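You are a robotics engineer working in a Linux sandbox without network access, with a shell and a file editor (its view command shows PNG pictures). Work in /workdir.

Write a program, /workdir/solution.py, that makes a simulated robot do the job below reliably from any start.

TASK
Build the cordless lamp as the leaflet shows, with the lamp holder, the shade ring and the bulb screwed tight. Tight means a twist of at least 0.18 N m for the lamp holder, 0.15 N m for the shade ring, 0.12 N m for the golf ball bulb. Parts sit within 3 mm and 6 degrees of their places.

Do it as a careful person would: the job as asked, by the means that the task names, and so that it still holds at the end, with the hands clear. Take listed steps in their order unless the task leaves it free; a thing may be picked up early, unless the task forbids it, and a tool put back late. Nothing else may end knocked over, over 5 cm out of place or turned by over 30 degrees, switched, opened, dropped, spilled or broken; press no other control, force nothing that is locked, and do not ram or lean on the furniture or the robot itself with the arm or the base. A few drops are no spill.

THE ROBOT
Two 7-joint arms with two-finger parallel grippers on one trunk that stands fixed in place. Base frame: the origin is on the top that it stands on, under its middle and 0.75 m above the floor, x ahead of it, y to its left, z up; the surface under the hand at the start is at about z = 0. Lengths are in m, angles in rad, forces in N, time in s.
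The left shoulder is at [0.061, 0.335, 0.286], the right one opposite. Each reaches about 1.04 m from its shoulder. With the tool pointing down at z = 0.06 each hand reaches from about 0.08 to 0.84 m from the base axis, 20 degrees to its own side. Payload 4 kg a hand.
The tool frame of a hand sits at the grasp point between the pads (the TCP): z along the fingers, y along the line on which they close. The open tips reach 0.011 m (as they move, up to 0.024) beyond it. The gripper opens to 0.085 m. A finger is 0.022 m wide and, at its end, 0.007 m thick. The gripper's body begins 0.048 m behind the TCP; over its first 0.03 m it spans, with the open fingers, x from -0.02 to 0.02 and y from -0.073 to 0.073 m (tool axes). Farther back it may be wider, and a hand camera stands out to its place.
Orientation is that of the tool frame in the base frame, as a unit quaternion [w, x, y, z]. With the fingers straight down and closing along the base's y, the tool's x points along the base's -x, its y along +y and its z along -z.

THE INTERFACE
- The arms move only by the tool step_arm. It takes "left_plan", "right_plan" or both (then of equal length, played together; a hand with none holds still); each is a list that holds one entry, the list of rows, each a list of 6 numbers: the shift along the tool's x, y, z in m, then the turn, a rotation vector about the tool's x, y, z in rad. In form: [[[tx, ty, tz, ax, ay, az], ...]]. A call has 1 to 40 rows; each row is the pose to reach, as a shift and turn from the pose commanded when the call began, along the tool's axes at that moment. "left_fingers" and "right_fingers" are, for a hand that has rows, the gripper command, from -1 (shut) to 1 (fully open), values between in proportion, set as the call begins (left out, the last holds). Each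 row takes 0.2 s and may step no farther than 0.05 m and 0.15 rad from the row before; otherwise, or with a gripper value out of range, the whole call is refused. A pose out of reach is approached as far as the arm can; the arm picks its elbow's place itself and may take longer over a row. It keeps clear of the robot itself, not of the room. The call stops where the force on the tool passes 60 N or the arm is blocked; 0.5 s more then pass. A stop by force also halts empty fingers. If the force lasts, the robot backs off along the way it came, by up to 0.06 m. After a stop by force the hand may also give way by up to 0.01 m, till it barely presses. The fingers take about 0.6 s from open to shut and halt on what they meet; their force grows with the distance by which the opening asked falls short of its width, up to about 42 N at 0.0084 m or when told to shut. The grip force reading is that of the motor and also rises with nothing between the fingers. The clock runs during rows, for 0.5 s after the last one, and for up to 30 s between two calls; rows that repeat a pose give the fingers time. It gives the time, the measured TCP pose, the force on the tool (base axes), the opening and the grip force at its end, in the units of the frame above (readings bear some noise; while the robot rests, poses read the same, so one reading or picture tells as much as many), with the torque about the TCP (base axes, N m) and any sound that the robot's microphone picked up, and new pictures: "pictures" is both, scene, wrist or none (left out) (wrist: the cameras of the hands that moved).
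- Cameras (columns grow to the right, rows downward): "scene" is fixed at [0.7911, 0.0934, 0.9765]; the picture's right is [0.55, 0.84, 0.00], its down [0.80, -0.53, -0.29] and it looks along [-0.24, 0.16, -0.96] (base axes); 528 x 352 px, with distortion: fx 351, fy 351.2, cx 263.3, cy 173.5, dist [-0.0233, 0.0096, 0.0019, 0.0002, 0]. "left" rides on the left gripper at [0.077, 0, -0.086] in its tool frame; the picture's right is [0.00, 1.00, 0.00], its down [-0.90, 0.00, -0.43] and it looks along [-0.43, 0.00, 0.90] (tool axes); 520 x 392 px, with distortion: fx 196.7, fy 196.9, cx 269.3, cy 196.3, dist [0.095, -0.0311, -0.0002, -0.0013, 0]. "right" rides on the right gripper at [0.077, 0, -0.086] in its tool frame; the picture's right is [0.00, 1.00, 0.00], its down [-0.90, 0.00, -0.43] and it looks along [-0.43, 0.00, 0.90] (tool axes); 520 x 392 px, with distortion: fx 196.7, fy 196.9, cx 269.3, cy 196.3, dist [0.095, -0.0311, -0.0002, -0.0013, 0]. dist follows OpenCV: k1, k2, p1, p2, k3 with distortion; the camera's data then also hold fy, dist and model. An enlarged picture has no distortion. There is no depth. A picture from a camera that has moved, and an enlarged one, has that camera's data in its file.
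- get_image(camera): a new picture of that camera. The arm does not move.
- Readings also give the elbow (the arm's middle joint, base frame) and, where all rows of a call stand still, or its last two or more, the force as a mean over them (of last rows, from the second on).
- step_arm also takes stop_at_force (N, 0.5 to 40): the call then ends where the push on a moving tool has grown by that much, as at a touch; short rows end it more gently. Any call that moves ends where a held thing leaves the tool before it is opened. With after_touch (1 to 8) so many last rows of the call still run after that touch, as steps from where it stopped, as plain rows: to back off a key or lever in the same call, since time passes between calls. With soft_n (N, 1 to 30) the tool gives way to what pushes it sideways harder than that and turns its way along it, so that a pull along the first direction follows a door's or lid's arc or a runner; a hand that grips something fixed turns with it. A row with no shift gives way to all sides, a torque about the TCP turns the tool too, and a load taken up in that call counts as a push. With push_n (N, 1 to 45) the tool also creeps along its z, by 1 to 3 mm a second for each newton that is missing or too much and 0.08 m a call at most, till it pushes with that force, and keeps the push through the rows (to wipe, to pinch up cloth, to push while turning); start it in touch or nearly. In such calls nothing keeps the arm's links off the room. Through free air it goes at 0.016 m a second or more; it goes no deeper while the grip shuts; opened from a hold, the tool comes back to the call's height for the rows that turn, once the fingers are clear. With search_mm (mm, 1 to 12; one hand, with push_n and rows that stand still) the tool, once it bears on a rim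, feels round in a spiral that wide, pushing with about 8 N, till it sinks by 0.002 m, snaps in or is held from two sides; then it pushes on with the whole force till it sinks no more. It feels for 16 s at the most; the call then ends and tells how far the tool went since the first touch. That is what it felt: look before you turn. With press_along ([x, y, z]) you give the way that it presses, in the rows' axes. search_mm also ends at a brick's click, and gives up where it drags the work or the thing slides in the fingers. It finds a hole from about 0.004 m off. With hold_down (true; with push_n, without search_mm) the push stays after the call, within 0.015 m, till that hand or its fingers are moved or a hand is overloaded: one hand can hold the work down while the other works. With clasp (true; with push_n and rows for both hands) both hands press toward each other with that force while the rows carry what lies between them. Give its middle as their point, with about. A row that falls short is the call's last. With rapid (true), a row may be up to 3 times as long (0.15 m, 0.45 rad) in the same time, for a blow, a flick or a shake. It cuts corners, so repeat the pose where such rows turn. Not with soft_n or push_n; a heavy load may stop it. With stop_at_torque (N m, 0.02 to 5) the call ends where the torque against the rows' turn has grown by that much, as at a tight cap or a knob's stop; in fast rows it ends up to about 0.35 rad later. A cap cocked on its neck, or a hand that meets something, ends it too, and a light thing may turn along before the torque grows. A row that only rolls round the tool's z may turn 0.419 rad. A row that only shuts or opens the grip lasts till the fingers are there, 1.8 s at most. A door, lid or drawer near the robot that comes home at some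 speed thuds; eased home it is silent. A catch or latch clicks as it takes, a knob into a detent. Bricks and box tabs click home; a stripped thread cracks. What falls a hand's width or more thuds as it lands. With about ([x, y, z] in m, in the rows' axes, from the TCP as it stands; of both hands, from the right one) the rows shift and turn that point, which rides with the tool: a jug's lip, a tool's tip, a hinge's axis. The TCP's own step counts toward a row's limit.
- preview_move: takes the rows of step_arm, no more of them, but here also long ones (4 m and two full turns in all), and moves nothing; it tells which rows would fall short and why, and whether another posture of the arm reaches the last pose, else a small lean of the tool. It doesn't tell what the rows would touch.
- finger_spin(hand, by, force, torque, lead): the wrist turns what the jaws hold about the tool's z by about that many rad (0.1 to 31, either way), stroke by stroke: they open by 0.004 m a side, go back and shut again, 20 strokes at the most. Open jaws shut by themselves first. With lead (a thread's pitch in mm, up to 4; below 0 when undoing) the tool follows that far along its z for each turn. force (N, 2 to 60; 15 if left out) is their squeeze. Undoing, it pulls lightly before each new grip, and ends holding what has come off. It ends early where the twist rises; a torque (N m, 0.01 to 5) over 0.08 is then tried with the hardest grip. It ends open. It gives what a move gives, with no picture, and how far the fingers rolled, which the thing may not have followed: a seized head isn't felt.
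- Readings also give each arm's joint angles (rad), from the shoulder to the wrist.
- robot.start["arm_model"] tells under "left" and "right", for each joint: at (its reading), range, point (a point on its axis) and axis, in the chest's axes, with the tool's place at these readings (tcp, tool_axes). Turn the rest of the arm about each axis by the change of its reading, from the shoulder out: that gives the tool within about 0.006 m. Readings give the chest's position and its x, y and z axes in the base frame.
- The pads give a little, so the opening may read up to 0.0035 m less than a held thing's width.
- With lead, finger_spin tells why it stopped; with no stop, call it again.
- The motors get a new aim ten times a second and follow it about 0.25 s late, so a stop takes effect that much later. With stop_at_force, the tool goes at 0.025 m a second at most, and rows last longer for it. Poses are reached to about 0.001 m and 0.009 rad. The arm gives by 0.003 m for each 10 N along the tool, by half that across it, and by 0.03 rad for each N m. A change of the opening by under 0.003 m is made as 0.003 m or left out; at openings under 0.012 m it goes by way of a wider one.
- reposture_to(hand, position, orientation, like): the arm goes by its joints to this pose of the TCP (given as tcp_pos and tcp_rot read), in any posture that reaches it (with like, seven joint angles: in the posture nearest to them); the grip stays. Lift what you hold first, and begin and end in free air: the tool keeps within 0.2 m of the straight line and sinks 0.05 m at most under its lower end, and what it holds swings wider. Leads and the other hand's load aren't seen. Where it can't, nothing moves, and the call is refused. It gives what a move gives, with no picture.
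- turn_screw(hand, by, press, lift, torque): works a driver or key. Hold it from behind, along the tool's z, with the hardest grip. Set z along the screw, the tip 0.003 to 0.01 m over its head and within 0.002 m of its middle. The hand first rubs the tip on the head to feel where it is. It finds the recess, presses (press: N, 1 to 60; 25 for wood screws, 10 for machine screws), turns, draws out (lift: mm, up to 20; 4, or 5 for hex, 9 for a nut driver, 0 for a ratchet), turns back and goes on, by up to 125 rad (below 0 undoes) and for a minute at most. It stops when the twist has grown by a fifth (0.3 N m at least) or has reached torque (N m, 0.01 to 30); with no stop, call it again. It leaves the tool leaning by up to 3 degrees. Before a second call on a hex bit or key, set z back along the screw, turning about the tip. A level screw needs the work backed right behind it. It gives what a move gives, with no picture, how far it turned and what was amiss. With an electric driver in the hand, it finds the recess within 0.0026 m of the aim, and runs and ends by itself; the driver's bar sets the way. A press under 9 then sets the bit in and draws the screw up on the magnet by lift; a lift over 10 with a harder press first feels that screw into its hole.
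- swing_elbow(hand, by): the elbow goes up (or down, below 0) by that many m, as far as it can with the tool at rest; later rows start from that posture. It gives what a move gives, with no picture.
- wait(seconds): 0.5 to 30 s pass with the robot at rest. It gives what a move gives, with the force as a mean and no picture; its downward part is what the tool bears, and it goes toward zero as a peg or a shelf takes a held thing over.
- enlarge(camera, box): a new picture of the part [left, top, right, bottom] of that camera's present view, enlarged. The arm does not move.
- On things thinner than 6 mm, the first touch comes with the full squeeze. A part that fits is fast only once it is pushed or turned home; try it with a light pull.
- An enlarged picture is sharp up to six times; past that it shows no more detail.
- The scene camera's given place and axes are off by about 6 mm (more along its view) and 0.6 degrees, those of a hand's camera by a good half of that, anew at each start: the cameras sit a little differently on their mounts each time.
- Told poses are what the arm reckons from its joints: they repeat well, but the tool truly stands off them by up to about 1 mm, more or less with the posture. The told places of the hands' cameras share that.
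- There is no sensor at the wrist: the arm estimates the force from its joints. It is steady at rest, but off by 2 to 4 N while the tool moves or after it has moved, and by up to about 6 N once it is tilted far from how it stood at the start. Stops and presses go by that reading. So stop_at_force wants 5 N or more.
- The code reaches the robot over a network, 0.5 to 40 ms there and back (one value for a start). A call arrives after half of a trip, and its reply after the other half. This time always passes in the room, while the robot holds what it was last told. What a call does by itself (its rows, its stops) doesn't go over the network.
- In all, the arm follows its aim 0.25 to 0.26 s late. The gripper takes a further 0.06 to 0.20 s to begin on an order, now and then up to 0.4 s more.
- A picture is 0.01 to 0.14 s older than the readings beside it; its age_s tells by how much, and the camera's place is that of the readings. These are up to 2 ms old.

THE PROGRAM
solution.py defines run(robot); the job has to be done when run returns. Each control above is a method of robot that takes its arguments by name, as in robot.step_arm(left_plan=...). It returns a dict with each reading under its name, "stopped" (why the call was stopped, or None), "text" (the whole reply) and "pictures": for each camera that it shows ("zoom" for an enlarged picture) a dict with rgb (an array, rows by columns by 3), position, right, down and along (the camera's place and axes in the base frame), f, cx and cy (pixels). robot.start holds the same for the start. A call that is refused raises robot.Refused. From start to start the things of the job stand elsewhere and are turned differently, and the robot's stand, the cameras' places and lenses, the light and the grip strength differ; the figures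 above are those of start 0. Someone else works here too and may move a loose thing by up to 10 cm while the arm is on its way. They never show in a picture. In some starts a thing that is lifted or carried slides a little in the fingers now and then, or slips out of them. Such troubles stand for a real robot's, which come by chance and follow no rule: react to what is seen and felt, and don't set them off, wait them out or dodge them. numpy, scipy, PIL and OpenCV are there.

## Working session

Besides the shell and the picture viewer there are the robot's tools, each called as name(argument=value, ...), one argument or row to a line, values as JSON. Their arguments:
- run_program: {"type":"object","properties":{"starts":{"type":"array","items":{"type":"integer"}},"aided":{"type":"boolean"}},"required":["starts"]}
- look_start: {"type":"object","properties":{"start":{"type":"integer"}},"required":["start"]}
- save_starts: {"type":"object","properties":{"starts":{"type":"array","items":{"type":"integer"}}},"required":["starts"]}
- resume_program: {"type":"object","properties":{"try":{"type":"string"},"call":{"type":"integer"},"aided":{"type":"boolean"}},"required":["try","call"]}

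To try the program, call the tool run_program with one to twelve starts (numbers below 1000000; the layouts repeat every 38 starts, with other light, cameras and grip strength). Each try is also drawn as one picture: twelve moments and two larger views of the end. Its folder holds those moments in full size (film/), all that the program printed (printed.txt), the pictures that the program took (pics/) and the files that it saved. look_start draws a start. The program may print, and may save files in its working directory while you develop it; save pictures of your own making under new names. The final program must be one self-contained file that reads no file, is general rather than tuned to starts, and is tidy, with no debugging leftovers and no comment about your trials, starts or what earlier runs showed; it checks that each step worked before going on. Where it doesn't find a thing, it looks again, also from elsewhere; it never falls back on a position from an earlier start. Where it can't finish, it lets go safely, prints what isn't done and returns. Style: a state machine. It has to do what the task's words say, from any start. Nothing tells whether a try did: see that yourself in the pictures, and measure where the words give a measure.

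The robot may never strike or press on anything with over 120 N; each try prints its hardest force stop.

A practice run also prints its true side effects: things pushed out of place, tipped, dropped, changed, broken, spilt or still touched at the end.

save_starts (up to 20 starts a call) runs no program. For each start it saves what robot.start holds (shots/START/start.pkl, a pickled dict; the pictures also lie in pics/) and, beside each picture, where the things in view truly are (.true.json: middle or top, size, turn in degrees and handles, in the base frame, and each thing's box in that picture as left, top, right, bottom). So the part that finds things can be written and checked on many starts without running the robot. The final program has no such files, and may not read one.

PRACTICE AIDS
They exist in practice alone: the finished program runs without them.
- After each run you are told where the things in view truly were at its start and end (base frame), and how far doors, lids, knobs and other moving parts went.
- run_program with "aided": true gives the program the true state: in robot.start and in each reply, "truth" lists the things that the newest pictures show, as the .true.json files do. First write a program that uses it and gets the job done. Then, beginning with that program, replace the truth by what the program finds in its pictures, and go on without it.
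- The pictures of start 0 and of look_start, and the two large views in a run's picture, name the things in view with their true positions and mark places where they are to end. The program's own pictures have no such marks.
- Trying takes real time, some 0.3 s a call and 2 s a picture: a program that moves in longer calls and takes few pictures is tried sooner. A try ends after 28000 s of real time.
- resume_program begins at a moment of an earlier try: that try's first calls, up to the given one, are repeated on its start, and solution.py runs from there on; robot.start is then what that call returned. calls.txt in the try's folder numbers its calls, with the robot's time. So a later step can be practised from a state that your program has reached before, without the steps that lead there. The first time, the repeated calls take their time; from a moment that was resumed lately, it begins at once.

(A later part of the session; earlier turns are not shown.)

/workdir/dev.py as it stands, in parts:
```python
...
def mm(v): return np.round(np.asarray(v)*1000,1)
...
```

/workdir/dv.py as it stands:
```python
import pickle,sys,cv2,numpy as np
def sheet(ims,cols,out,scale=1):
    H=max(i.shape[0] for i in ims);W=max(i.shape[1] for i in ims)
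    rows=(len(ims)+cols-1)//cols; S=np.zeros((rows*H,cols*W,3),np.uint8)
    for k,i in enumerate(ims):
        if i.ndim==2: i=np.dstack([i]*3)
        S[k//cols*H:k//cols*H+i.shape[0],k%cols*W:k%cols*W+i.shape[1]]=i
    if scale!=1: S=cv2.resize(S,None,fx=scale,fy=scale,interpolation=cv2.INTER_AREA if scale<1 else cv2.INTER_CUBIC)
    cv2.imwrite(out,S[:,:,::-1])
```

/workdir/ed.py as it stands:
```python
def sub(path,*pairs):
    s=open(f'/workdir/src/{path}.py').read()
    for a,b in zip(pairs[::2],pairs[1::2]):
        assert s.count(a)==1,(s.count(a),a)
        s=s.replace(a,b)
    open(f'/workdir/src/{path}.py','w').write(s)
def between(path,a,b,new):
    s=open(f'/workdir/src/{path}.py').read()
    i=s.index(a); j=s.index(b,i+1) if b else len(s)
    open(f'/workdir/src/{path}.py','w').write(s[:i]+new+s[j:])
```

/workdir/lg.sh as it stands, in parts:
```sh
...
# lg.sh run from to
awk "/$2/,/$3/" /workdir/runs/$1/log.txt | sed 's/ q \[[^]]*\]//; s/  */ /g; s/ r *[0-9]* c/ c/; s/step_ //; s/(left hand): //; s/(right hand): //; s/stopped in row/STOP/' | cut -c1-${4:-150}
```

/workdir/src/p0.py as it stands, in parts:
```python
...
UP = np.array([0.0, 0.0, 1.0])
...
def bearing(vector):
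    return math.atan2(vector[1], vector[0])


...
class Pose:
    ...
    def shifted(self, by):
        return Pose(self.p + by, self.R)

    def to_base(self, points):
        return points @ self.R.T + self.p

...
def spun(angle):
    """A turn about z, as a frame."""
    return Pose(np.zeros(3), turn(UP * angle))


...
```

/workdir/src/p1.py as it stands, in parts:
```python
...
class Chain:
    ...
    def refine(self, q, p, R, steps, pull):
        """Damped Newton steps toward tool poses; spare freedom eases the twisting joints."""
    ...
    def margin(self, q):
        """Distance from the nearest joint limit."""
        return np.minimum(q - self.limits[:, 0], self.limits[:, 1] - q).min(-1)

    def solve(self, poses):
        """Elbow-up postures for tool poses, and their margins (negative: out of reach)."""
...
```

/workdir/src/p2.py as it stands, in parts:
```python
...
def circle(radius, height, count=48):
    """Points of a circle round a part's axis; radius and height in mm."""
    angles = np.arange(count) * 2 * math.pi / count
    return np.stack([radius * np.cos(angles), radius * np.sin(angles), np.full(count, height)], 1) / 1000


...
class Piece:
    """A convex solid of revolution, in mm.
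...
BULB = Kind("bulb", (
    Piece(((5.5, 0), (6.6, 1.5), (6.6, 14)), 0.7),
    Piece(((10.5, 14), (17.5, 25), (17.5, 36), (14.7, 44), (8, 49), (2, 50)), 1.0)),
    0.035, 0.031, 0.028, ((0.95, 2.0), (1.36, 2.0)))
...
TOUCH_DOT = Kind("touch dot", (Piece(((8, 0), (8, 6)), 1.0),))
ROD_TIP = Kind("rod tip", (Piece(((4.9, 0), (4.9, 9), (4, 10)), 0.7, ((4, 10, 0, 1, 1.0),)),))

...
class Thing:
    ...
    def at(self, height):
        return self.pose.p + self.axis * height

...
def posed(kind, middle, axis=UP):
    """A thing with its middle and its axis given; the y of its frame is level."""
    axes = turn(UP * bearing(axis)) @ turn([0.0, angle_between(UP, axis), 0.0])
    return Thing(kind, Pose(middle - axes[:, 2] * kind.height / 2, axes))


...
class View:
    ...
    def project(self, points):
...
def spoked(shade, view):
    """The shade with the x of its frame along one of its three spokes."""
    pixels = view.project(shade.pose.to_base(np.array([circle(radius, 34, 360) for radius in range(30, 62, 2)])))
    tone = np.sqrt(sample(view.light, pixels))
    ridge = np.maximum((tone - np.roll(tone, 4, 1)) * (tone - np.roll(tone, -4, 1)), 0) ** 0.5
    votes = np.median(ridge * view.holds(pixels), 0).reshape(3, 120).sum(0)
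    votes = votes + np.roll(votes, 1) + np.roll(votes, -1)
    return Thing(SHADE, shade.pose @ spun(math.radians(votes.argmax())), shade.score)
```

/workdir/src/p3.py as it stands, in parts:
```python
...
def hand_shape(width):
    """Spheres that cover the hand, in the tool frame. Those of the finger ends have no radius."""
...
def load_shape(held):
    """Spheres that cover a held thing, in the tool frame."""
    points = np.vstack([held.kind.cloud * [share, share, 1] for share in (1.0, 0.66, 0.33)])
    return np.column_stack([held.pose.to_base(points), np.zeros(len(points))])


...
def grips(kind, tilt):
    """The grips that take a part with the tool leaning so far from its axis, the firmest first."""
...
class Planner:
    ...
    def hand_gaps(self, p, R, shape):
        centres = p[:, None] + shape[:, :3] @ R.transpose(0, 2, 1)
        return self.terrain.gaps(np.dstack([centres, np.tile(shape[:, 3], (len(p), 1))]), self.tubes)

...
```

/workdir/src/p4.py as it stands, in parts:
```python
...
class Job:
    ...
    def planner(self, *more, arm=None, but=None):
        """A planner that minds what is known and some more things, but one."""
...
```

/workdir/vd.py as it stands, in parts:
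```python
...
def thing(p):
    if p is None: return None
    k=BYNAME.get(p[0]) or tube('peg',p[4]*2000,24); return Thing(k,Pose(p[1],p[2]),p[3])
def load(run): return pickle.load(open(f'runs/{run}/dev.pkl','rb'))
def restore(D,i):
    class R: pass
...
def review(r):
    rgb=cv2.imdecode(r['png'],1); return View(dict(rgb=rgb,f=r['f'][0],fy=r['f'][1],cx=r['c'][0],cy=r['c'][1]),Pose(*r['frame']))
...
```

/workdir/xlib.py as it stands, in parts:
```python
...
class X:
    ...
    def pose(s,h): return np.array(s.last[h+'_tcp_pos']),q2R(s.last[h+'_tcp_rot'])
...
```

```bash
cd /workdir && python3 t17.py 021 | cut -c1-170; for s in 0 1 2 5 6 7 9 10 12; do echo -n "$s: "; grep -E "DOT|SPOKE" runs/021_start$s/log.txt | sed 's/.*c[0-9]*\] *//' | tr '\n' ';'; echo; done; grep -A8 "STATE screw" runs/021_start2/log.txt | grep -m3 " 13 " | cut -c1-200;  grep TWIST runs/021_start2/log.txt | awk '{printf "%s@%s ", $(NF-5-($NF=="]")), $(NF-3-($NF=="]"))}' | cut -c1-900
```

```text
021_start0 bulb tilt 55 true move [-1.2  0.2  0. ] prior err [-0.8  1.5  0.4] final err [-0.4  0.1  0.8] true tilt [90, 20, 4]
021_start1 spacer tilt 40 true move [-2.2 -1.8 -0.3] prior err [-1.5 -1.2 -0.3] final err [0.2 0.9 0.9] true tilt [0, 1]
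021_start1 lamp holder tilt -2 true move [-0.5  1.9 -1.1] prior err [-1.5  1.2 -0.1] final err [-1.8 -1.   2.4] true tilt [0, 2]
021_start1 bulb tilt -50 true move [-0.9 -0.9  1.5] prior err [-1.2 -0.8  0.2] final err [-2.1  0.5  2.1] true tilt [95, 5, 5]
021_start10 shade tilt 0 true move [ 0.7 -0.7 -0.6] prior err [-1.  -2.  -1.5] final err [-0.4  0.4 -1.3] true tilt [0, 0]
021_start12 spacer tilt -41 true move [-1.  -0.2 -0.3] prior err [-1.1 -0.2  0.5] final err [-3.3 -0.   4.3] true tilt [0, 1, 2]
021_start12 lamp holder tilt -2 true move [1.  0.2 0.3] prior err [1.1 0.8 0.7] final err [-2.1 -0.   2.8] true tilt [0, 2]
021_start12 shade tilt -0 true move [-0.1  1.   3.5] prior err [ 2.   1.1 -0.8] final err [ 0.5 -2.  -0.7] true tilt [0, 0]
021_start12 bulb tilt -45 true move [-1.2  0.1 -0.9] prior err [-0.5  0.4 -2.1] final err [-2.3 -0.6  1.7] true tilt [90, 4]
021_start2 spacer tilt 41 true move [ 0.3  0.2 -0.4] prior err [0.3 0.  0.4] final err [-1.7  0.   2.2] true tilt [0, 1]
021_start2 neck sleeve tilt 50 true move [ 1.2 -0.5  0. ] prior err [-0.   0.3 -0.2] final err [-2.3  0.6  1.8] true tilt [0, 0]
021_start2 lamp holder tilt -2 true move [ 1.1 -0.2  0.4] prior err [-0.   0.3  0.3] final err [-2.4  0.4  2. ] true tilt [0, 2]
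021_start2 shade tilt -0 true move [-0.3 -0.1  0.9] prior err [ 1.8 -1.7 -0.5] final err [ 0.   0.2 -0.5] true tilt [1, 0]
021_start2 shade ring tilt -1 true move [ 0.4 -0.9 -0.3] prior err [-0.5 -0.3  0.5] final err [-1.9  0.6  1.7] true tilt [0, 0]
021_start2 bulb tilt -62 true move [-0.7 -0.8  0.4] prior err [-1.1 -1.   0.5] final err [-2.  -0.4  1.8] true tilt [90, 7, 5]
021_start21 foot collar tilt 50 true move [-1.6  0.  -1.6] prior err [-0.8  1.5 -0.7] final err [-1.   0.5  3. ] true tilt [0, 0]
021_start21 large ball tilt 51 true move [-1.   0.3 -0.4] prior err [-0.   1.1  0.1] final err [-1.6 -0.1  2.8] true tilt [0, 1]
021_start21 spacer tilt 40 true move [0.2 1.  0.2] prior err [0.8 0.9 0.8] final err [-1.4 -0.4  2.9] true tilt [0, 0]
021_start21 medium ball tilt 51 true move [-1.6 -0.2 -1.9] prior err [-0.2  0.7 -0.2] final err [-1.1  0.3  3.8] true tilt [0, 0]
021_start21 spacer tilt 50 true move [-1.   0.  -1.1] prior err [-0.7 -0.1  0.2] final err [-1.7 -0.3  3.7] true tilt [0, 0]
021_start21 small ball tilt 50 true move [-0.7 -0.  -0.5] prior err [-0.4  1.4  0.5] final err [-1.8  0.6  3.2] true tilt [1, 1]
021_start21 neck sleeve tilt 50 true move [-1.  -1.3 -0.6] prior err [-0.2 -0.3  0.2] final err [-1.2 -0.1  3.1] true tilt [0, 0]
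021_start21 lamp holder tilt 15 true move [ 1.6 -0.4  0.6] prior err [0.8 0.2 1.1] final err [-2.9  0.   3.1] true tilt [0, 0]
021_start3 large ball tilt 50 true move [-0.2  0.4  0.8] prior err [-1.   1.  -0.2] final err [-2.4  0.3  0.3] true tilt [0, 0]
021_start3 medium ball tilt 50 true move [-0.5 -0.   0.3] prior err [-1.2  0.7  0.2] final err [-2.3  0.5  1.5] true tilt [0, 0]
021_start4 neck sleeve tilt 50 true move [ 0.4 -0.1 -0.8] prior err [ 0.3 -0.9 -0.3] final err [-1.8  0.3  1.9] true tilt [0, 2]
021_start4 lamp holder tilt -2 true move [-0.1 -1.   0.2] prior err [ 0.5 -1.4  0.3] final err [-1.5  0.3  2.9] true tilt [0, 2]
021_start5 spacer tilt 40 true move [-2.1 -1.3  2.1] prior err [-0.  -0.2  0.7] final err [-0.1  0.5  0.9] true tilt [0, 2]
021_start5 spacer tilt 50 true move [-5.4 -0.2  3.5] prior err [-0.8  0.1 -0.6] final err [ 0.9  0.5 -0.9] true tilt [0, 0]
021_start5 bulb tilt 0 true move [ 1.  -1.   0.9] prior err [-0.2 -0.8  2.4] final err [-0.6  0.6 -1.1] true tilt [0, 1]
021_start6 bulb tilt 40 true move [ 0.   0.7 -1. ] prior err [ 0.3  7.5 -3.2] final err [-0.4 -0.4 -0.5] true tilt [91, 4]
021_start7 large ball tilt -50 true move [-0.6  0.6  1.4] prior err [-0.6  2.3  1.6] final err [-0.6 -0.3  1. ] true tilt [1, 1]
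021_start7 spacer tilt -56 true move [-0.1 -0.2  0.7] prior err [-1.   1.3 -0.3] final err [-1.2  0.2  2.1] true tilt [0, 6]
021_start7 small ball tilt 43 true move [ 0.8  0.6 -0.3] prior err [0.2 1.6 0.1] final err [-1.4 -0.3  1.4] true tilt [0, 0, 3]
021_start7 shade tilt 1 true move [ 0.1  0.3 -0.2] prior err [-1.   1.8 -1.8] final err [-0.  -0.6 -0.1] true tilt [1, 2]
021_start7 shade ring tilt -0 true move [ 0.5  0.3 -0.2] prior err [-1.2  2.3  0.3] final err [-2.   0.5  1.7] true tilt [0, 1]
021_start7 bulb tilt -49 true move [-0.7 -0.1 -0.2] prior err [-0.9  0.9 -0.7] final err [-2.9 -0.2  3.5] true tilt [90, 5, 6]
021_start9 foot collar tilt 50 true move [-0.9 -0.4 -0.4] prior err [-1.4 -2.  -0.9] final err [-0.8 -0.4  0.2] true tilt [0, 0]
021_start9 lamp holder tilt -2 true move [ 0.5  0.6 -0.8] prior err [-0.2 -1.1 -0.6] final err [-1.6 -0.7  2. ] true tilt [0, 2]
021_start9 shade tilt 0 true move [0.5 0.  2.7] prior err [-1.1 -0.5  0. ] final err [ 0.1 -2.3 -3. ] true tilt [0, 0]
021_start9 bulb tilt -24 true move [-0.7 -0.4 -0.9] prior err [ 0.1 -1.1 -2.2] final err [-0.3  0.4 -1. ] true tilt [65, 4, 1]
0: DOT 0.99 66 [-77.0];DOT 1.01 -8 [-77.0];DOT 0.53 -168 [-77.0];DOT 0.58 -176 [-85.0];SPOKE 104 [1.0];SPOKE 111 [21.0];
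1: DOT 0.43 136 [-133.0];DOT 1.00 -10 [-133.0];DOT 1.00 -148 [-133.0];DOT 0.51 136 [-133.0];SPOKE 1 [17.0];SPOKE 58 [93.0];
2: DOT 0.61 12 [103.0];DOT 0.63 12 [103.0];DOT 1.00 -152 [103.0];DOT 0.58 10 [99.0];SPOKE 27 [70.0];SPOKE 72 [114.0];
5: DOT 0.63 108 [-162.0];DOT 1.01 4 [-162.0];DOT 1.00 -154 [-162.0];DOT 0.49 108 [-164.0];SPOKE 21 [38.0];SPOKE 75 [66.0];
6: DOT 0.47 158 [-112.0];DOT 0.99 74 [-112.0];DOT 0.60 156 [-112.0];DOT 0.51 156 [-113.0];SPOKE 95 [4.0];SPOKE 101 [5.0];
7: DOT 1.00 104 [60.0];DOT 0.60 -30 [60.0];DOT 0.65 -30 [60.0];DOT 0.57 -32 [58.0];SPOKE 12 [51.0];SPOKE 28 [67.0];
9: DOT 0.99 166 [96.0];DOT 0.63 6 [96.0];DOT 1.00 -130 [96.0];DOT 0.51 2 [92.0];SPOKE 102 [11.0];SPOKE 65 [95.0];
10: DOT 0.66 156 [-114.0];DOT 0.99 -16 [-114.0];DOT 1.02 -82 [-114.0];DOT 0.77 156 [-116.0];DOT 0.99 -30 [-116.0];DOT 1.00 66 [-116.0];SPOKE 5 [42.0];SPOKE 96 [12.0];
12: DOT 0.67 156 [-116.0];DOT 1.00 60 [-116.0];DOT 1.01 -18 [-116.0];DOT 0.63 154 [-116.0];SPOKE 1 [46.0];SPOKE 99 [17.0];
[ 469.5 r  963 c257]      step_ 13 {'t_force': 7} p [460.2 260.8 262.1] F [-0.6 -0.3 -0.4] Mz -0.1 w 47.3 0.2 q [-0.3  0.4 -0.7  1.7  0.2  1.2  1.1] 
[ 690.0 r 1478 c384]      step_ 13 {'t_force': 7} p [458.1 260.6 284.1] F [-0.6  1.1 -2.8] Mz -0.03 w 52.8 0.1 q [-0.1  0.3 -0.3  1.6  0.1  1.2  1.3] 
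[ 848.0 r 1844 c471]      step_ 13 {'t_force': 7} p [454.7 256.3 307.8] F [ 0.4  0.9 -0.4] Mz -0.05 w 47.5 0.0 q [ 0.1  0.2 -0.1  1.6  0.   1.3  1.3] 
0.03@3.20 0.00@6.40 0.00@9.60 0.07@12.80 0.08@16.00 0.01@19.20 -0.05@22.40 -0.05@24.88 0.12@25.13 0.07@25.38 0.23@25.63 0.27@25.88 0.38@26.13 -0.11@3.20 -0.06@6.40 -0.05@9.60 0.05@12.80 -0.07@16.00 0.02@18.60 0.04@18.85 0.05@19.10 0.11@19.35 0.11@19.60 0.25@19.85 -0.05@3.20 0.08@6.40 0.00@9.60 -0.03@12.80 0.02@15.46 0.08@15.71 0.16@15.96 0.09@16.21 0.07@16.46 0.27@16.71 
```

```bash
cd /workdir && awk '/STATE screw shade ring/,/STATE check/' runs/021_start2/log.txt | sed 's/  */ /g; s/\[ *[0-9.]* r *[0-9]* c/[c/; s/step_ //; s/fingers/f/' | cut -c1-140 | head -62; python3 -c "
from vd import *
ims=[]
for run in ['021_start0','021_start2','021_start5']:
    D=load(run)
    rs=[r for r in D['rec'] if r['tag']=='fit' and r['found'][0][0]=='shade']
    for r in rs[:4]:
        v=review(r); t=thing(r['found'][0]); x=[x for x in r['truth'] if x['name']=='drum shade'][0]; im=v.rgb.copy()
        for k in range(3):
            a=math.radians(x['yaw']+90+120*k)
            for rad in range(24,80,6):
                u=v.project(t.at(0.034)+rad/1000*np.array([math.cos(a),math.sin(a),0])); cv2.circle(im,tuple(u.round().astype(int).tolist()),2,(255,0,0),-1)
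        ims.append(im)
sheet(ims,4,'v/a.png',0.9)"
```

```text
[c379] STATE screw shade ring 9
[c380] 22 {} p [459.4 260.1 334.5] F [ 1.9 0.4 -2.7] Mz -0.07 w 48.8 0.0 q [-0.1 0.2 -0.3 1.5 0.1 1.4 1.3] 
[c381] 2 {'f': 0.224} p [459.6 259.9 335.4] F [ 1.5 0.6 -3.1] Mz -0.1 w 52.8 0.0 q [-0.1 0.2 -0.3 1.5 0.1 1.4 1.3] 
[c382] fit shade ring 0.74 moved [-0.1 0.9 -0.1] at [458.6 260.9 266.1] err [-0.4 0.9 0.1] tilt 0.0/0
[c383] 1 {} p [457.9 260.5 334.4] F [ 1.9 0. -2. ] Mz -0.23 w 52.8 0.1 q [-0.1 0.2 -0.3 1.5 0.1 1.4 1.3] 
[c384] 13 {'t_force': 7} p [458.1 260.6 284.1] F [-0.6 1.1 -2.8] Mz -0.03 w 52.8 0.1 q [-0.1 0.3 -0.3 1.6 0.1 1.2 1.3] 
[c385] 4 {'f': -0.294} p [458.8 260.8 284.3] F [ 2.2 0.5 -1.7] Mz -0.08 w 40.0 36.7 q [-0.1 0.3 -0.3 1.6 0.1 1.2 1.3] 
[c386] 8 {} p [457.7 259.7 283.8] F [ 4.4 0. -1.2] Mz -0.19 w 40.0 36.6 q [-0.5 1.2 -2.1 1.6 1.1 2.1 3.1] left hand out of reach, approached
[c387] 3 {'f': 0.129} p [457. 259.4 283.2] F [ 1.5 -0.6 -1.2] Mz -0.08 w 48.8 0.0 q [-0.5 1.2 -2.1 1.6 1.1 2.1 3.1] 
[c387] TWIST -0.11 at 3.20 [3.2 0.001 0. ]
[c388] 8 {} p [456.9 259. 283.3] F [ 0.6 0.3 -3.2] Mz 0.01 w 48.8 0.1 q [ 0.3 0.2 0.1 1.7 -0. 1.2 1.1] 
[c389] 4 {'f': -0.294} p [458.2 260.4 284. ] F [ 2.6 1.2 -1.7] Mz -0.05 w 39.6 35.3 q [ 0.3 0.2 0.1 1.7 -0. 1.2 1.1] 
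[c390] 8 {} p [458.6 259.7 283.2] F [ 4. -0.6 0.7] Mz -0.09 w 39.6 35.6 q [-0.5 1.2 -2.1 1.6 1.1 2. 3.1] 
[c391] 3 {'f': 0.129} p [456.8 259.9 281.7] F [ 0.6 0.7 -1.2] Mz -0.03 w 48.8 0.0 q [-0.5 1.2 -2.1 1.6 1.1 2. 3.1] 
[c391] TWIST -0.06 at 6.40 [3.2 0.001 0. ]
[c392] 8 {} p [456.9 259.2 282.4] F [ 0.6 0.4 -1.8] Mz -0.14 w 48.8 0.2 q [ 0.3 0.2 0.1 1.7 -0. 1.2 1.1] 
[c393] 4 {'f': -0.294} p [458.4 260.1 282.6] F [ 1.9 2. -0.3] Mz -0.12 w 39.6 34.9 q [ 0.3 0.3 0.1 1.6 -0. 1.2 1.1] 
[c394] 8 {} p [458.2 259.9 281.7] F [ 3.2 -1. -1.8] Mz -0.1 w 39.6 35.2 q [-0.5 1.2 -2.1 1.6 1.1 2. 3.1] 
[c395] 3 {'f': 0.129} p [457.3 259.8 280.8] F [ 0.5 -0.6 -1.8] Mz -0.05 w 48.8 0.1 q [-0.5 1.2 -2.1 1.6 1.1 2. 3.1] 
[c395] TWIST -0.05 at 9.60 [3.2 0.001 0. ]
[c396] 8 {} p [456.8 259.4 280.6] F [-0.8 1.8 -1.8] Mz -0.07 w 48.8 0.0 q [ 0.3 0.3 0.1 1.7 -0. 1.2 1.1] 
[c397] 4 {'f': -0.294} p [458.5 259.7 281.1] F [ 2.5 1. -1.7] Mz -0.07 w 40.0 35.2 q [ 0.3 0.3 0.1 1.7 -0. 1.2 1.1] 
[c398] 8 {} p [458.1 259.6 280.1] F [ 2. -2.5 -1.2] Mz 0.08 w 40.0 35.2 q [-0.5 1.2 -2.1 1.6 1.1 2. 3.1] 
[c399] 3 {'f': 0.129} p [456.9 260. 279.3] F [ 0.5 -1.1 -1.6] Mz 0.03 w 48.4 0.1 q [-0.5 1.2 -2.1 1.6 1.1 2. 3.1] 
[c399] TWIST 0.05 at 12.80 [3.2 0.001 0. ]
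[c400] 8 {} p [457.2 259.2 279.8] F [ 0. -0.3 -2.4] Mz -0.11 w 48.4 0.0 q [ 0.3 0.3 0.1 1.7 -0. 1.2 1.1] 
[c401] 4 {'f': -0.294} p [458.2 259.5 280. ] F [ 3. -1.3 -2. ] Mz -0.13 w 40.0 39.7 q [ 0.3 0.3 0.1 1.7 -0. 1.2 1.1] 
[c402] 8 {} p [458. 259.9 278.9] F [ 2.8 -2.9 -0.8] Mz -0.13 w 40.0 39.4 q [-0.5 1.2 -2.1 1.6 1.1 2. 3.1] 
[c403] 3 {'f': 0.129} p [457.3 259.5 279.3] F [ 0.4 -0.4 0.3] Mz -0.06 w 48.4 0.1 q [-0.5 1.2 -2.1 1.6 1.1 2. 3.1] 
[c403] TWIST -0.07 at 16.00 [3.2 0.001 0. ]
[c404] 8 {} p [457.1 259.5 278.5] F [-0.3 0.8 -2.5] Mz 0.05 w 48.4 0.1 q [ 0.3 0.3 0.1 1.7 -0. 1.2 1.1] 
[c405] 4 {'f': -0.294} p [458.3 259.6 278.8] F [ 1.9 1.3 -1.8] Mz 0.0 w 40.0 31.9 q [ 0.3 0.3 0.1 1.7 -0. 1.2 1.1] 
[c406] 7 {} p [458.2 259.6 278. ] F [ 2.2 -2.1 0. ] Mz 0.03 w 40.0 32.6 q [-0.6 1. -1.8 1.6 1. 1.7 2.7] 
[c407] 3 {'f': 0.129} p [457.5 259.5 278.6] F [ 0.1 0.7 -1.7] Mz 0.01 w 48.8 0.1 q [-0.6 1. -1.8 1.6 1. 1.7 2.7] 
[c407] TWIST 0.02 at 18.60 [2.6 0.001 0. ]
[c408] 4 {'f': -0.294} p [457.8 259.8 278.7] F [ 2.1 2. -0.6] Mz 0.03 w 40.0 35.4 q [-0.6 1. -1.8 1.6 1. 1.7 2.7] 
[c409] 3 {} p [457.9 260. 278.7] F [2.8 3.3 0. ] Mz -0.03 w 40.0 35.3 q [-0.6 1. -1.9 1.6 1. 1.8 2.9] 
[c410] 3 {'f': 0.129} p [457.1 259.5 278.7] F [ 1.9 1. -2.4] Mz -0.07 w 48.4 0.1 q [-0.6 1. -1.9 1.6 1. 1.8 2.9] 
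[c410] TWIST 0.04 at 18.85 [0.25 0. 0. ]
[c411] 4 {'f': -0.294} p [457.6 260.2 278.6] F [ 4. 2.4 -1.4] Mz -0.09 w 40.0 35.5 q [-0.6 1. -1.9 1.6 1. 1.8 2.9] 
[c412] 3 {} p [457.9 260.4 278.5] F [1.5 1. 1.1] Mz 0.01 w 40.0 35.5 q [-0.6 1.1 -2. 1.6 1. 1.9 3.1] 
[c413] 3 {'f': 0.129} p [457.3 259.9 278. ] F [ 1.8 -1. -2. ] Mz -0.04 w 48.4 0.0 q [-0.6 1.1 -2. 1.6 1. 1.9 3.1] 
[c413] TWIST 0.05 at 19.10 [0.25 0. 0. ]
[c414] 4 {'f': -0.294} p [457.8 260.2 278.1] F [ 4.3 0.1 -1.5] Mz -0.05 w 40.0 32.2 q [-0.6 1.1 -2. 1.6 1. 1.9 3.1] 
[c415] 3 {} p [455.5 258.9 278.3] F [ 3.1 1.7 -0.1] Mz 0.03 w 40.0 32.0 q [-0.5 1.2 -2.1 1.6 1.1 2.1 3.1] left hand out of reach, approached
[c416] 3 {'f': 0.129} p [455.9 258.9 278. ] F [-1.1 0.7 -2.8] Mz -0.08 w 48.8 0.1 q [-0.5 1.2 -2.1 1.6 1.1 2.1 3.1] 
[c416] TWIST 0.11 at 19.35 [0.25 0. 0. ]
[c417] 9 {} p [454.5 257.7 276.6] F [ 1.1 0.5 -3. ] Mz -0.08 w 48.8 0.1 q [ 0.4 0.2 0.3 1.7 -0.1 1.2 1. ] 
[c418] 4 {'f': -0.294} p [456.7 258.8 278.3] F [ 3.8 2.2 -0.2] Mz -0.01 w 40.0 36.1 q [ 0.4 0.2 0.3 1.7 -0.1 1.2 1. ] 
[c419] 3 {} p [454.1 255.7 278.2] F [ 0.9 -4.5 1. ] Mz 0.06 w 40.0 36.3 q [ 0.4 0.2 0.3 1.7 -0.1 1.2 1.2] 
[c420] 3 {'f': 0.129} p [454.1 255.6 278.2] F [ 2.2 -0.1 -2.4] Mz -0.05 w 48.8 0.1 q [ 0.4 0.2 0.3 1.7 -0.1 1.2 1.2] 
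[c421] 1 {} p [454.4 257.9 276.6] F [ 0.4 -0.1 -3. ] Mz -0.07 w 48.8 0.0 q [ 0.4 0.2 0.3 1.7 -0.1 1.2 1.2] 
[c421] TWIST 0.11 at 19.60 [0.25 0. 0.001]
[c422] 4 {'f': -0.294} p [453.4 257.5 276.6] F [-2.2 -0.8 -1.8] Mz -0.06 w 40.0 35.9 q [ 0.4 0.2 0.3 1.7 -0.1 1.2 1.2] 
[c423] 3 {} p [454.8 258.4 276.5] F [-0.9 -0.6 2.4] Mz 0.19 w 40.0 36.4 q [ 0.4 0.2 0.2 1.7 -0.1 1.2 1.5] 
[c424] 3 {'f': 0.129} p [454.7 258.4 276.5] F [ 0.8 -0.5 -1.7] Mz -0.06 w 48.8 0.0 q [ 0.4 0.2 0.2 1.7 -0.1 1.2 1.5] 
[c425] 1 {} p [454.7 258.3 276.5] F [ 0.9 -0.9 -1.2] Mz -0.02 w 48.8 0.1 q [ 0.4 0.2 0.2 1.7 -0.1 1.2 1.5] 
[c425] TWIST 0.25 at 19.85 [0.25 0. 0.002]
[c426] 3 {'f': 0.129} p [454.7 258.4 276.5] F [ 0.8 -0.7 -1.1] Mz -0.02 w 48.8 0.2 q [ 0.3 0.2 0.2 1.7 -0.1 1.2 1.5] 
[c427] 4 {} p [454.4 258.4 317. ] F [ 1.5 -0.8 -3.4] Mz -0.21 w 48.8 0.1 q [ 0.3 0.2 0.2 1.6 -0.1 1.3 1.5] 
[c428] fit shade ring 0.64 moved [-4.1 -4.7 -0.1] at [454.5 256.2 260.1] err [-0.5 0.2 0.1] tilt 0.0/0
[c428] STATE check shade ring 9
```

View /workdir/v/a.png

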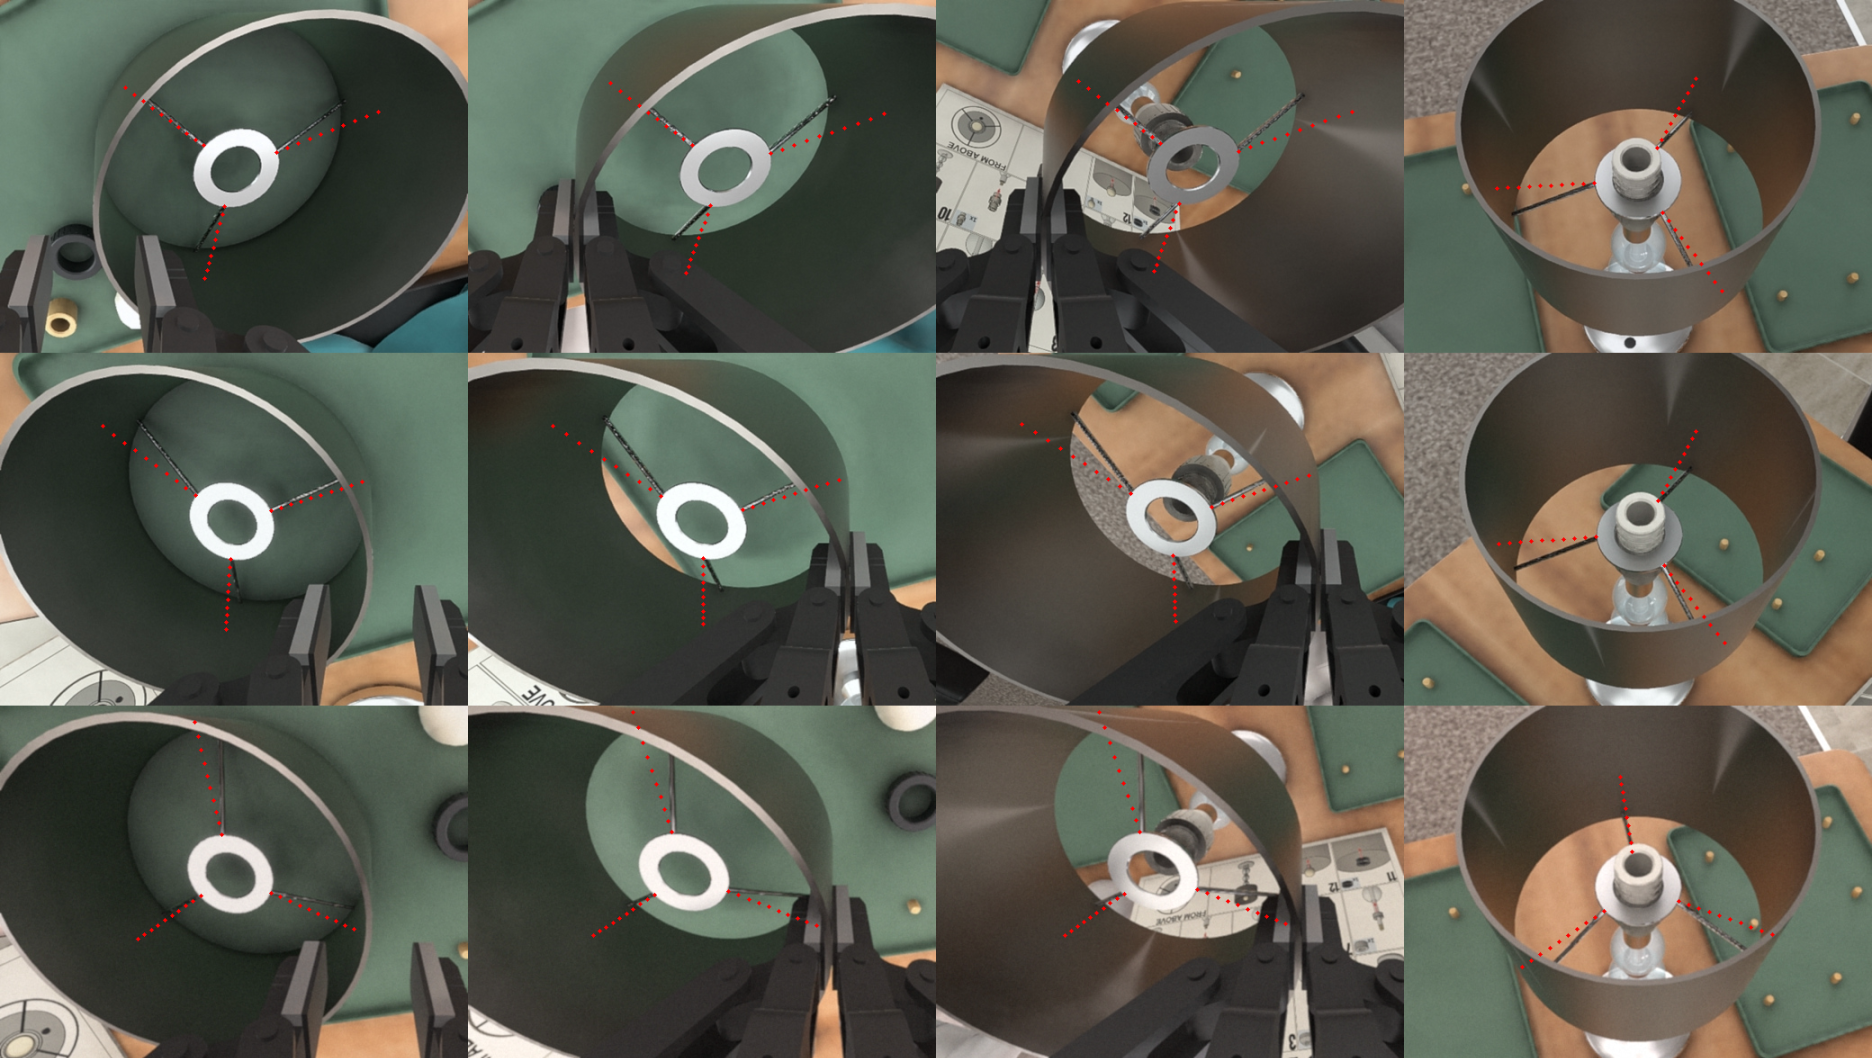

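```bash
cd /workdir
python3 - <<'E'
from ed import *
sub('p2','''    pixels = view.project(shade.pose.to_base(np.array([circle(radius, 34, 360) for radius in range(30, 62, 2)])))
''','''    cone = np.array([circle(radius, np.interp(radius, (23, 78), (34, 2)), 360) for radius in range(30, 70, 2)])
    pixels = view.project(shade.pose.to_base(cone))
''','(Piece(((4.9, 0), (4.9, 9), (4, 10)), 0.7, ((4, 10, 0, 1, 1.0),)),))','(Piece(((5, 0), (5, 9), (3.9, 10)), 0.7, ((3.9, 10, 0, 1, 1.0),)),))')
E
cat > t19.py <<'E'
from vd import *
for run in sorted(glob.glob('runs/021*')):
    D=load(run[5:]); out=[]
    for r in D['rec']:
        if r['tag']=='fit' and r['found'][0][0]=='shade':
            x=[x for x in r['truth'] if x['name']=='drum shade'][0]
            s=spoked(thing(r['found'][0]),review(r)); out.append(round((math.degrees(bearing(s.pose.R[:,0]))-x['yaw']-90+60)%120-60))
    print(run[9:],out,end='; ')
D=load('021_start7'); j=restore(D,len(D['snap'])-2); a=j.arm
print('\n',D['snap'][-2]['state'],a.q,a.chain.limits.T)
P=j.planner(); shape=np.vstack([hand_shape(0.05),load_shape(j.held)])
rises = (0.0, 0.03, 0.07, 0.12, 0.18, 0.25, 0.33); tops=[a.pose.shifted(UP*r) for r in rises]
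f,m=a.chain.refine(np.tile(a.q,(7,1)),np.array([t.p for t in tops]),np.array([t.R for t in tops]),12,0.0)
print(m*1000,a.chain.margin(f),P.hand_gaps(np.array([t.p for t in tops]),np.array([t.R for t in tops]),shape).min(1)*1000,f,a.chain.hand)
E
python3 t19.py
```

```text
start0 [1, 0, 1, 0]; start1 [1, 0, 0, 0]; start10 [-39, 0, 0, 1, 1]; start12 [0, 0, 0, 0, -1]; start2 [0, 0, 0, -1]; start21 []; start3 []; start4 []; start5 [-1, 1, -1, -1]; start6 [0, -1, -2, -1]; start7 [1, 1, 1, 0]; start9 [0, 1, 0, 0]; 
 set_down [ 0.2   0.94 -0.11  1.59 -0.29  1.33 -0.27] [[-3.05 -2.2  -3.05  0.25 -3.05 -2.04 -3.05]
 [ 3.05  2.2   3.05  2.53  3.05  2.04  3.05]]
[0. 0. 0. 0. 0. 0. 0.] [ 0.71  0.65  0.57  0.46  0.32  0.15 -0.06] [ 7.91  7.91  7.91  7.91  7.91 23.05 40.  ] [[ 0.2   0.94 -0.11  1.59 -0.29  1.33 -0.27]
 [ 0.2   0.89 -0.11  1.58 -0.29  1.39 -0.29]
 [ 0.19  0.81 -0.11  1.57 -0.29  1.47 -0.31]
 [ 0.19  0.73 -0.12  1.54 -0.3   1.58 -0.35]
 [ 0.19  0.65 -0.12  1.47 -0.31  1.72 -0.4 ]
 [ 0.19  0.58 -0.12  1.36 -0.34  1.89 -0.46]
 [ 0.19  0.53 -0.12  1.18 -0.38  2.1  -0.55]] 0.3095001292406838
```

```bash
cd /workdir && cat > t20.py <<'E'
from vd import *
D=load('021_start7'); j=restore(D,len(D['snap'])-2)
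for a in j.arms:
  sg=np.sign(a.chain.shoulder[1])
  for x,z in ((0.45,0.5),(0.55,0.45),(0.55,0.55)):
    bulb=posed(BULB,np.array([x,0,z]),np.array([0,sg,0.]))
    print(a.side,x,z)
    for way in (1,-1):
        for spin in (0,math.pi):
            poses=[bulb.pose@spun(spin)@next(grips(BULB,way*t)).pose for t in np.radians([105,90,60,30,0])]
            if poses[1].R[2,2]>0: continue
            q,m=a.chain.solve(poses); print('  work',way,spin,m,q[1],q[-1],'cam',poses[-1].R[:,0])
    o=[b for b in j.arms if b is not a][0]
    for spin in (math.pi/2,-math.pi/2):
        p=bulb.pose@spun(spin).shifted(UP*-0.012); q,m=o.chain.solve([p]); print('  idle',spin,m,q,'cam',p.R[:,0],'y',p.R[:,1])
E
python3 t20.py
```

```text
left 0.45 0.5
  work 1 0 [-1.   -1.    0.4   0.63  0.47] [ 0.69  0.67 -0.    0.2   0.    2.27 -2.26] [-0.01  0.33 -0.01  1.87  1.57 -1.57  2.2 ] cam [ 0.  0. -1.]
  work -1 3.141592653589793 [-1.   -1.    0.4   0.63  0.47] [ 0.69  0.74  0.    0.03 -0.    2.37  0.88] [-0.01  0.33 -0.01  1.87  1.57 -1.57 -0.95] cam [-0. -0.  1.]
  idle 1.5707963267948966 [0.43] [[-0.02  0.33  0.03  1.87 -1.55  1.62 -2.51]] cam [-1.  0. -0.] y [-0. -0.  1.]
  idle -1.5707963267948966 [0.43] [[-0.02  0.33  0.03  1.87 -1.55  1.62  0.63]] cam [ 1. -0. -0.] y [-0.  0. -1.]
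left 0.55 0.45
  work 1 0 [-1.   -1.    0.4   0.65  0.47] [ 0.58  0.99  0.01 -0.26 -0.01  2.41 -2.15] [ 0.01  0.59  0.01  1.6   1.57 -1.58  2.2 ] cam [ 0.  0. -1.]
  work -1 3.141592653589793 [-1.   -1.    0.4   0.65  0.47] [ 0.58  0.99  0.01 -0.26 -0.01  2.41  0.99] [ 0.01  0.59  0.01  1.6   1.57 -1.58 -0.94] cam [-0. -0.  1.]
  idle 1.5707963267948966 [0.43] [[-0.02  0.59  0.02  1.61 -1.56  1.61 -2.51]] cam [-1.  0. -0.] y [-0. -0.  1.]
  idle -1.5707963267948966 [0.43] [[-0.02  0.59  0.02  1.6  -1.56  1.61  0.63]] cam [ 1. -0. -0.] y [-0.  0. -1.]
left 0.55 0.55
  work 1 0 [-1.   -1.   -1.    0.49  0.48] [ 0.59  0.9   0.03 -0.26 -0.01  2.5  -2.13] [-0.02  0.48 -0.03  1.44  1.58 -1.56  1.92] cam [ 0.  0. -1.]
  work -1 3.141592653589793 [-1.   -1.   -1.    0.49  0.48] [ 0.59  0.9   0.03 -0.26 -0.01  2.5   1.01] [-0.02  0.48 -0.03  1.44  1.58 -1.56 -1.22] cam [-0. -0.  1.]
  idle 1.5707963267948966 [-0.24] [[ 0.67  0.82  1.41  1.47  0.8  -2.29  0.06]] cam [-1.  0. -0.] y [-0. -0.  1.]
  idle -1.5707963267948966 [-0.24] [[ 0.67  0.82  1.41  1.47  0.8  -2.28 -3.08]] cam [ 1. -0. -0.] y [-0.  0. -1.]
right 0.45 0.5
  work 1 0 [-1.   -1.    0.4   0.63  0.47] [ 0.69  0.71  0.    0.1  -0.    2.33 -2.26] [-0.01  0.33 -0.01  1.87  1.57 -1.57  2.2 ] cam [ 0. -0. -1.]
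  work -1 3.141592653589793 [-1.   -1.    0.4   0.63  0.47] [ 0.69  0.61 -0.    0.35  0.01  2.18  0.88] [-0.01  0.33 -0.01  1.87  1.57 -1.57 -0.95] cam [0. 0. 1.]
  idle 1.5707963267948966 [0.43] [[-0.02  0.33  0.03  1.87 -1.55  1.62  0.63]] cam [ 1.  0. -0.] y [0. 0. 1.]
  idle -1.5707963267948966 [0.43] [[-0.02  0.33  0.03  1.87 -1.55  1.62 -2.51]] cam [-1. -0. -0.] y [ 0. -0. -1.]
right 0.55 0.45
  work 1 0 [-1.   -1.    0.4   0.65  0.47] [ 0.58  0.99  0.01 -0.26 -0.01  2.41 -2.15] [ 0.    0.59  0.01  1.6   1.57 -1.58  2.2 ] cam [ 0. -0. -1.]
  work -1 3.141592653589793 [-1.   -1.    0.4   0.65  0.47] [ 0.58  0.99  0.01 -0.26 -0.01  2.41  0.99] [ 0.    0.59  0.01  1.6   1.57 -1.58 -0.94] cam [0. 0. 1.]
  idle 1.5707963267948966 [0.43] [[-0.02  0.59  0.02  1.61 -1.56  1.61  0.63]] cam [ 1.  0. -0.] y [0. 0. 1.]
  idle -1.5707963267948966 [0.43] [[-0.02  0.59  0.02  1.61 -1.56  1.61 -2.51]] cam [-1. -0. -0.] y [ 0. -0. -1.]
right 0.55 0.55
  work 1 0 [-1.   -1.   -1.    0.49  0.48] [ 0.59  0.9   0.03 -0.26 -0.01  2.5  -2.13] [-0.02  0.48 -0.03  1.44  1.58 -1.56  1.92] cam [ 0. -0. -1.]
  work -1 3.141592653589793 [-1.   -1.   -1.    0.49  0.48] [ 0.59  0.9   0.03 -0.26 -0.01  2.5   1.01] [-0.02  0.48 -0.03  1.44  1.58 -1.56 -1.22] cam [0. 0. 1.]
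  idle 1.5707963267948966 [-0.25] [[ 0.68  0.83  1.43  1.47  0.79 -2.29 -3.09]] cam [ 1.  0. -0.] y [0. 0. 1.]
  idle -1.5707963267948966 [-0.25] [[ 0.68  0.83  1.43  1.47  0.79 -2.29  0.05]] cam [-1. -0. -0.] y [ 0. -0. -1.]
```

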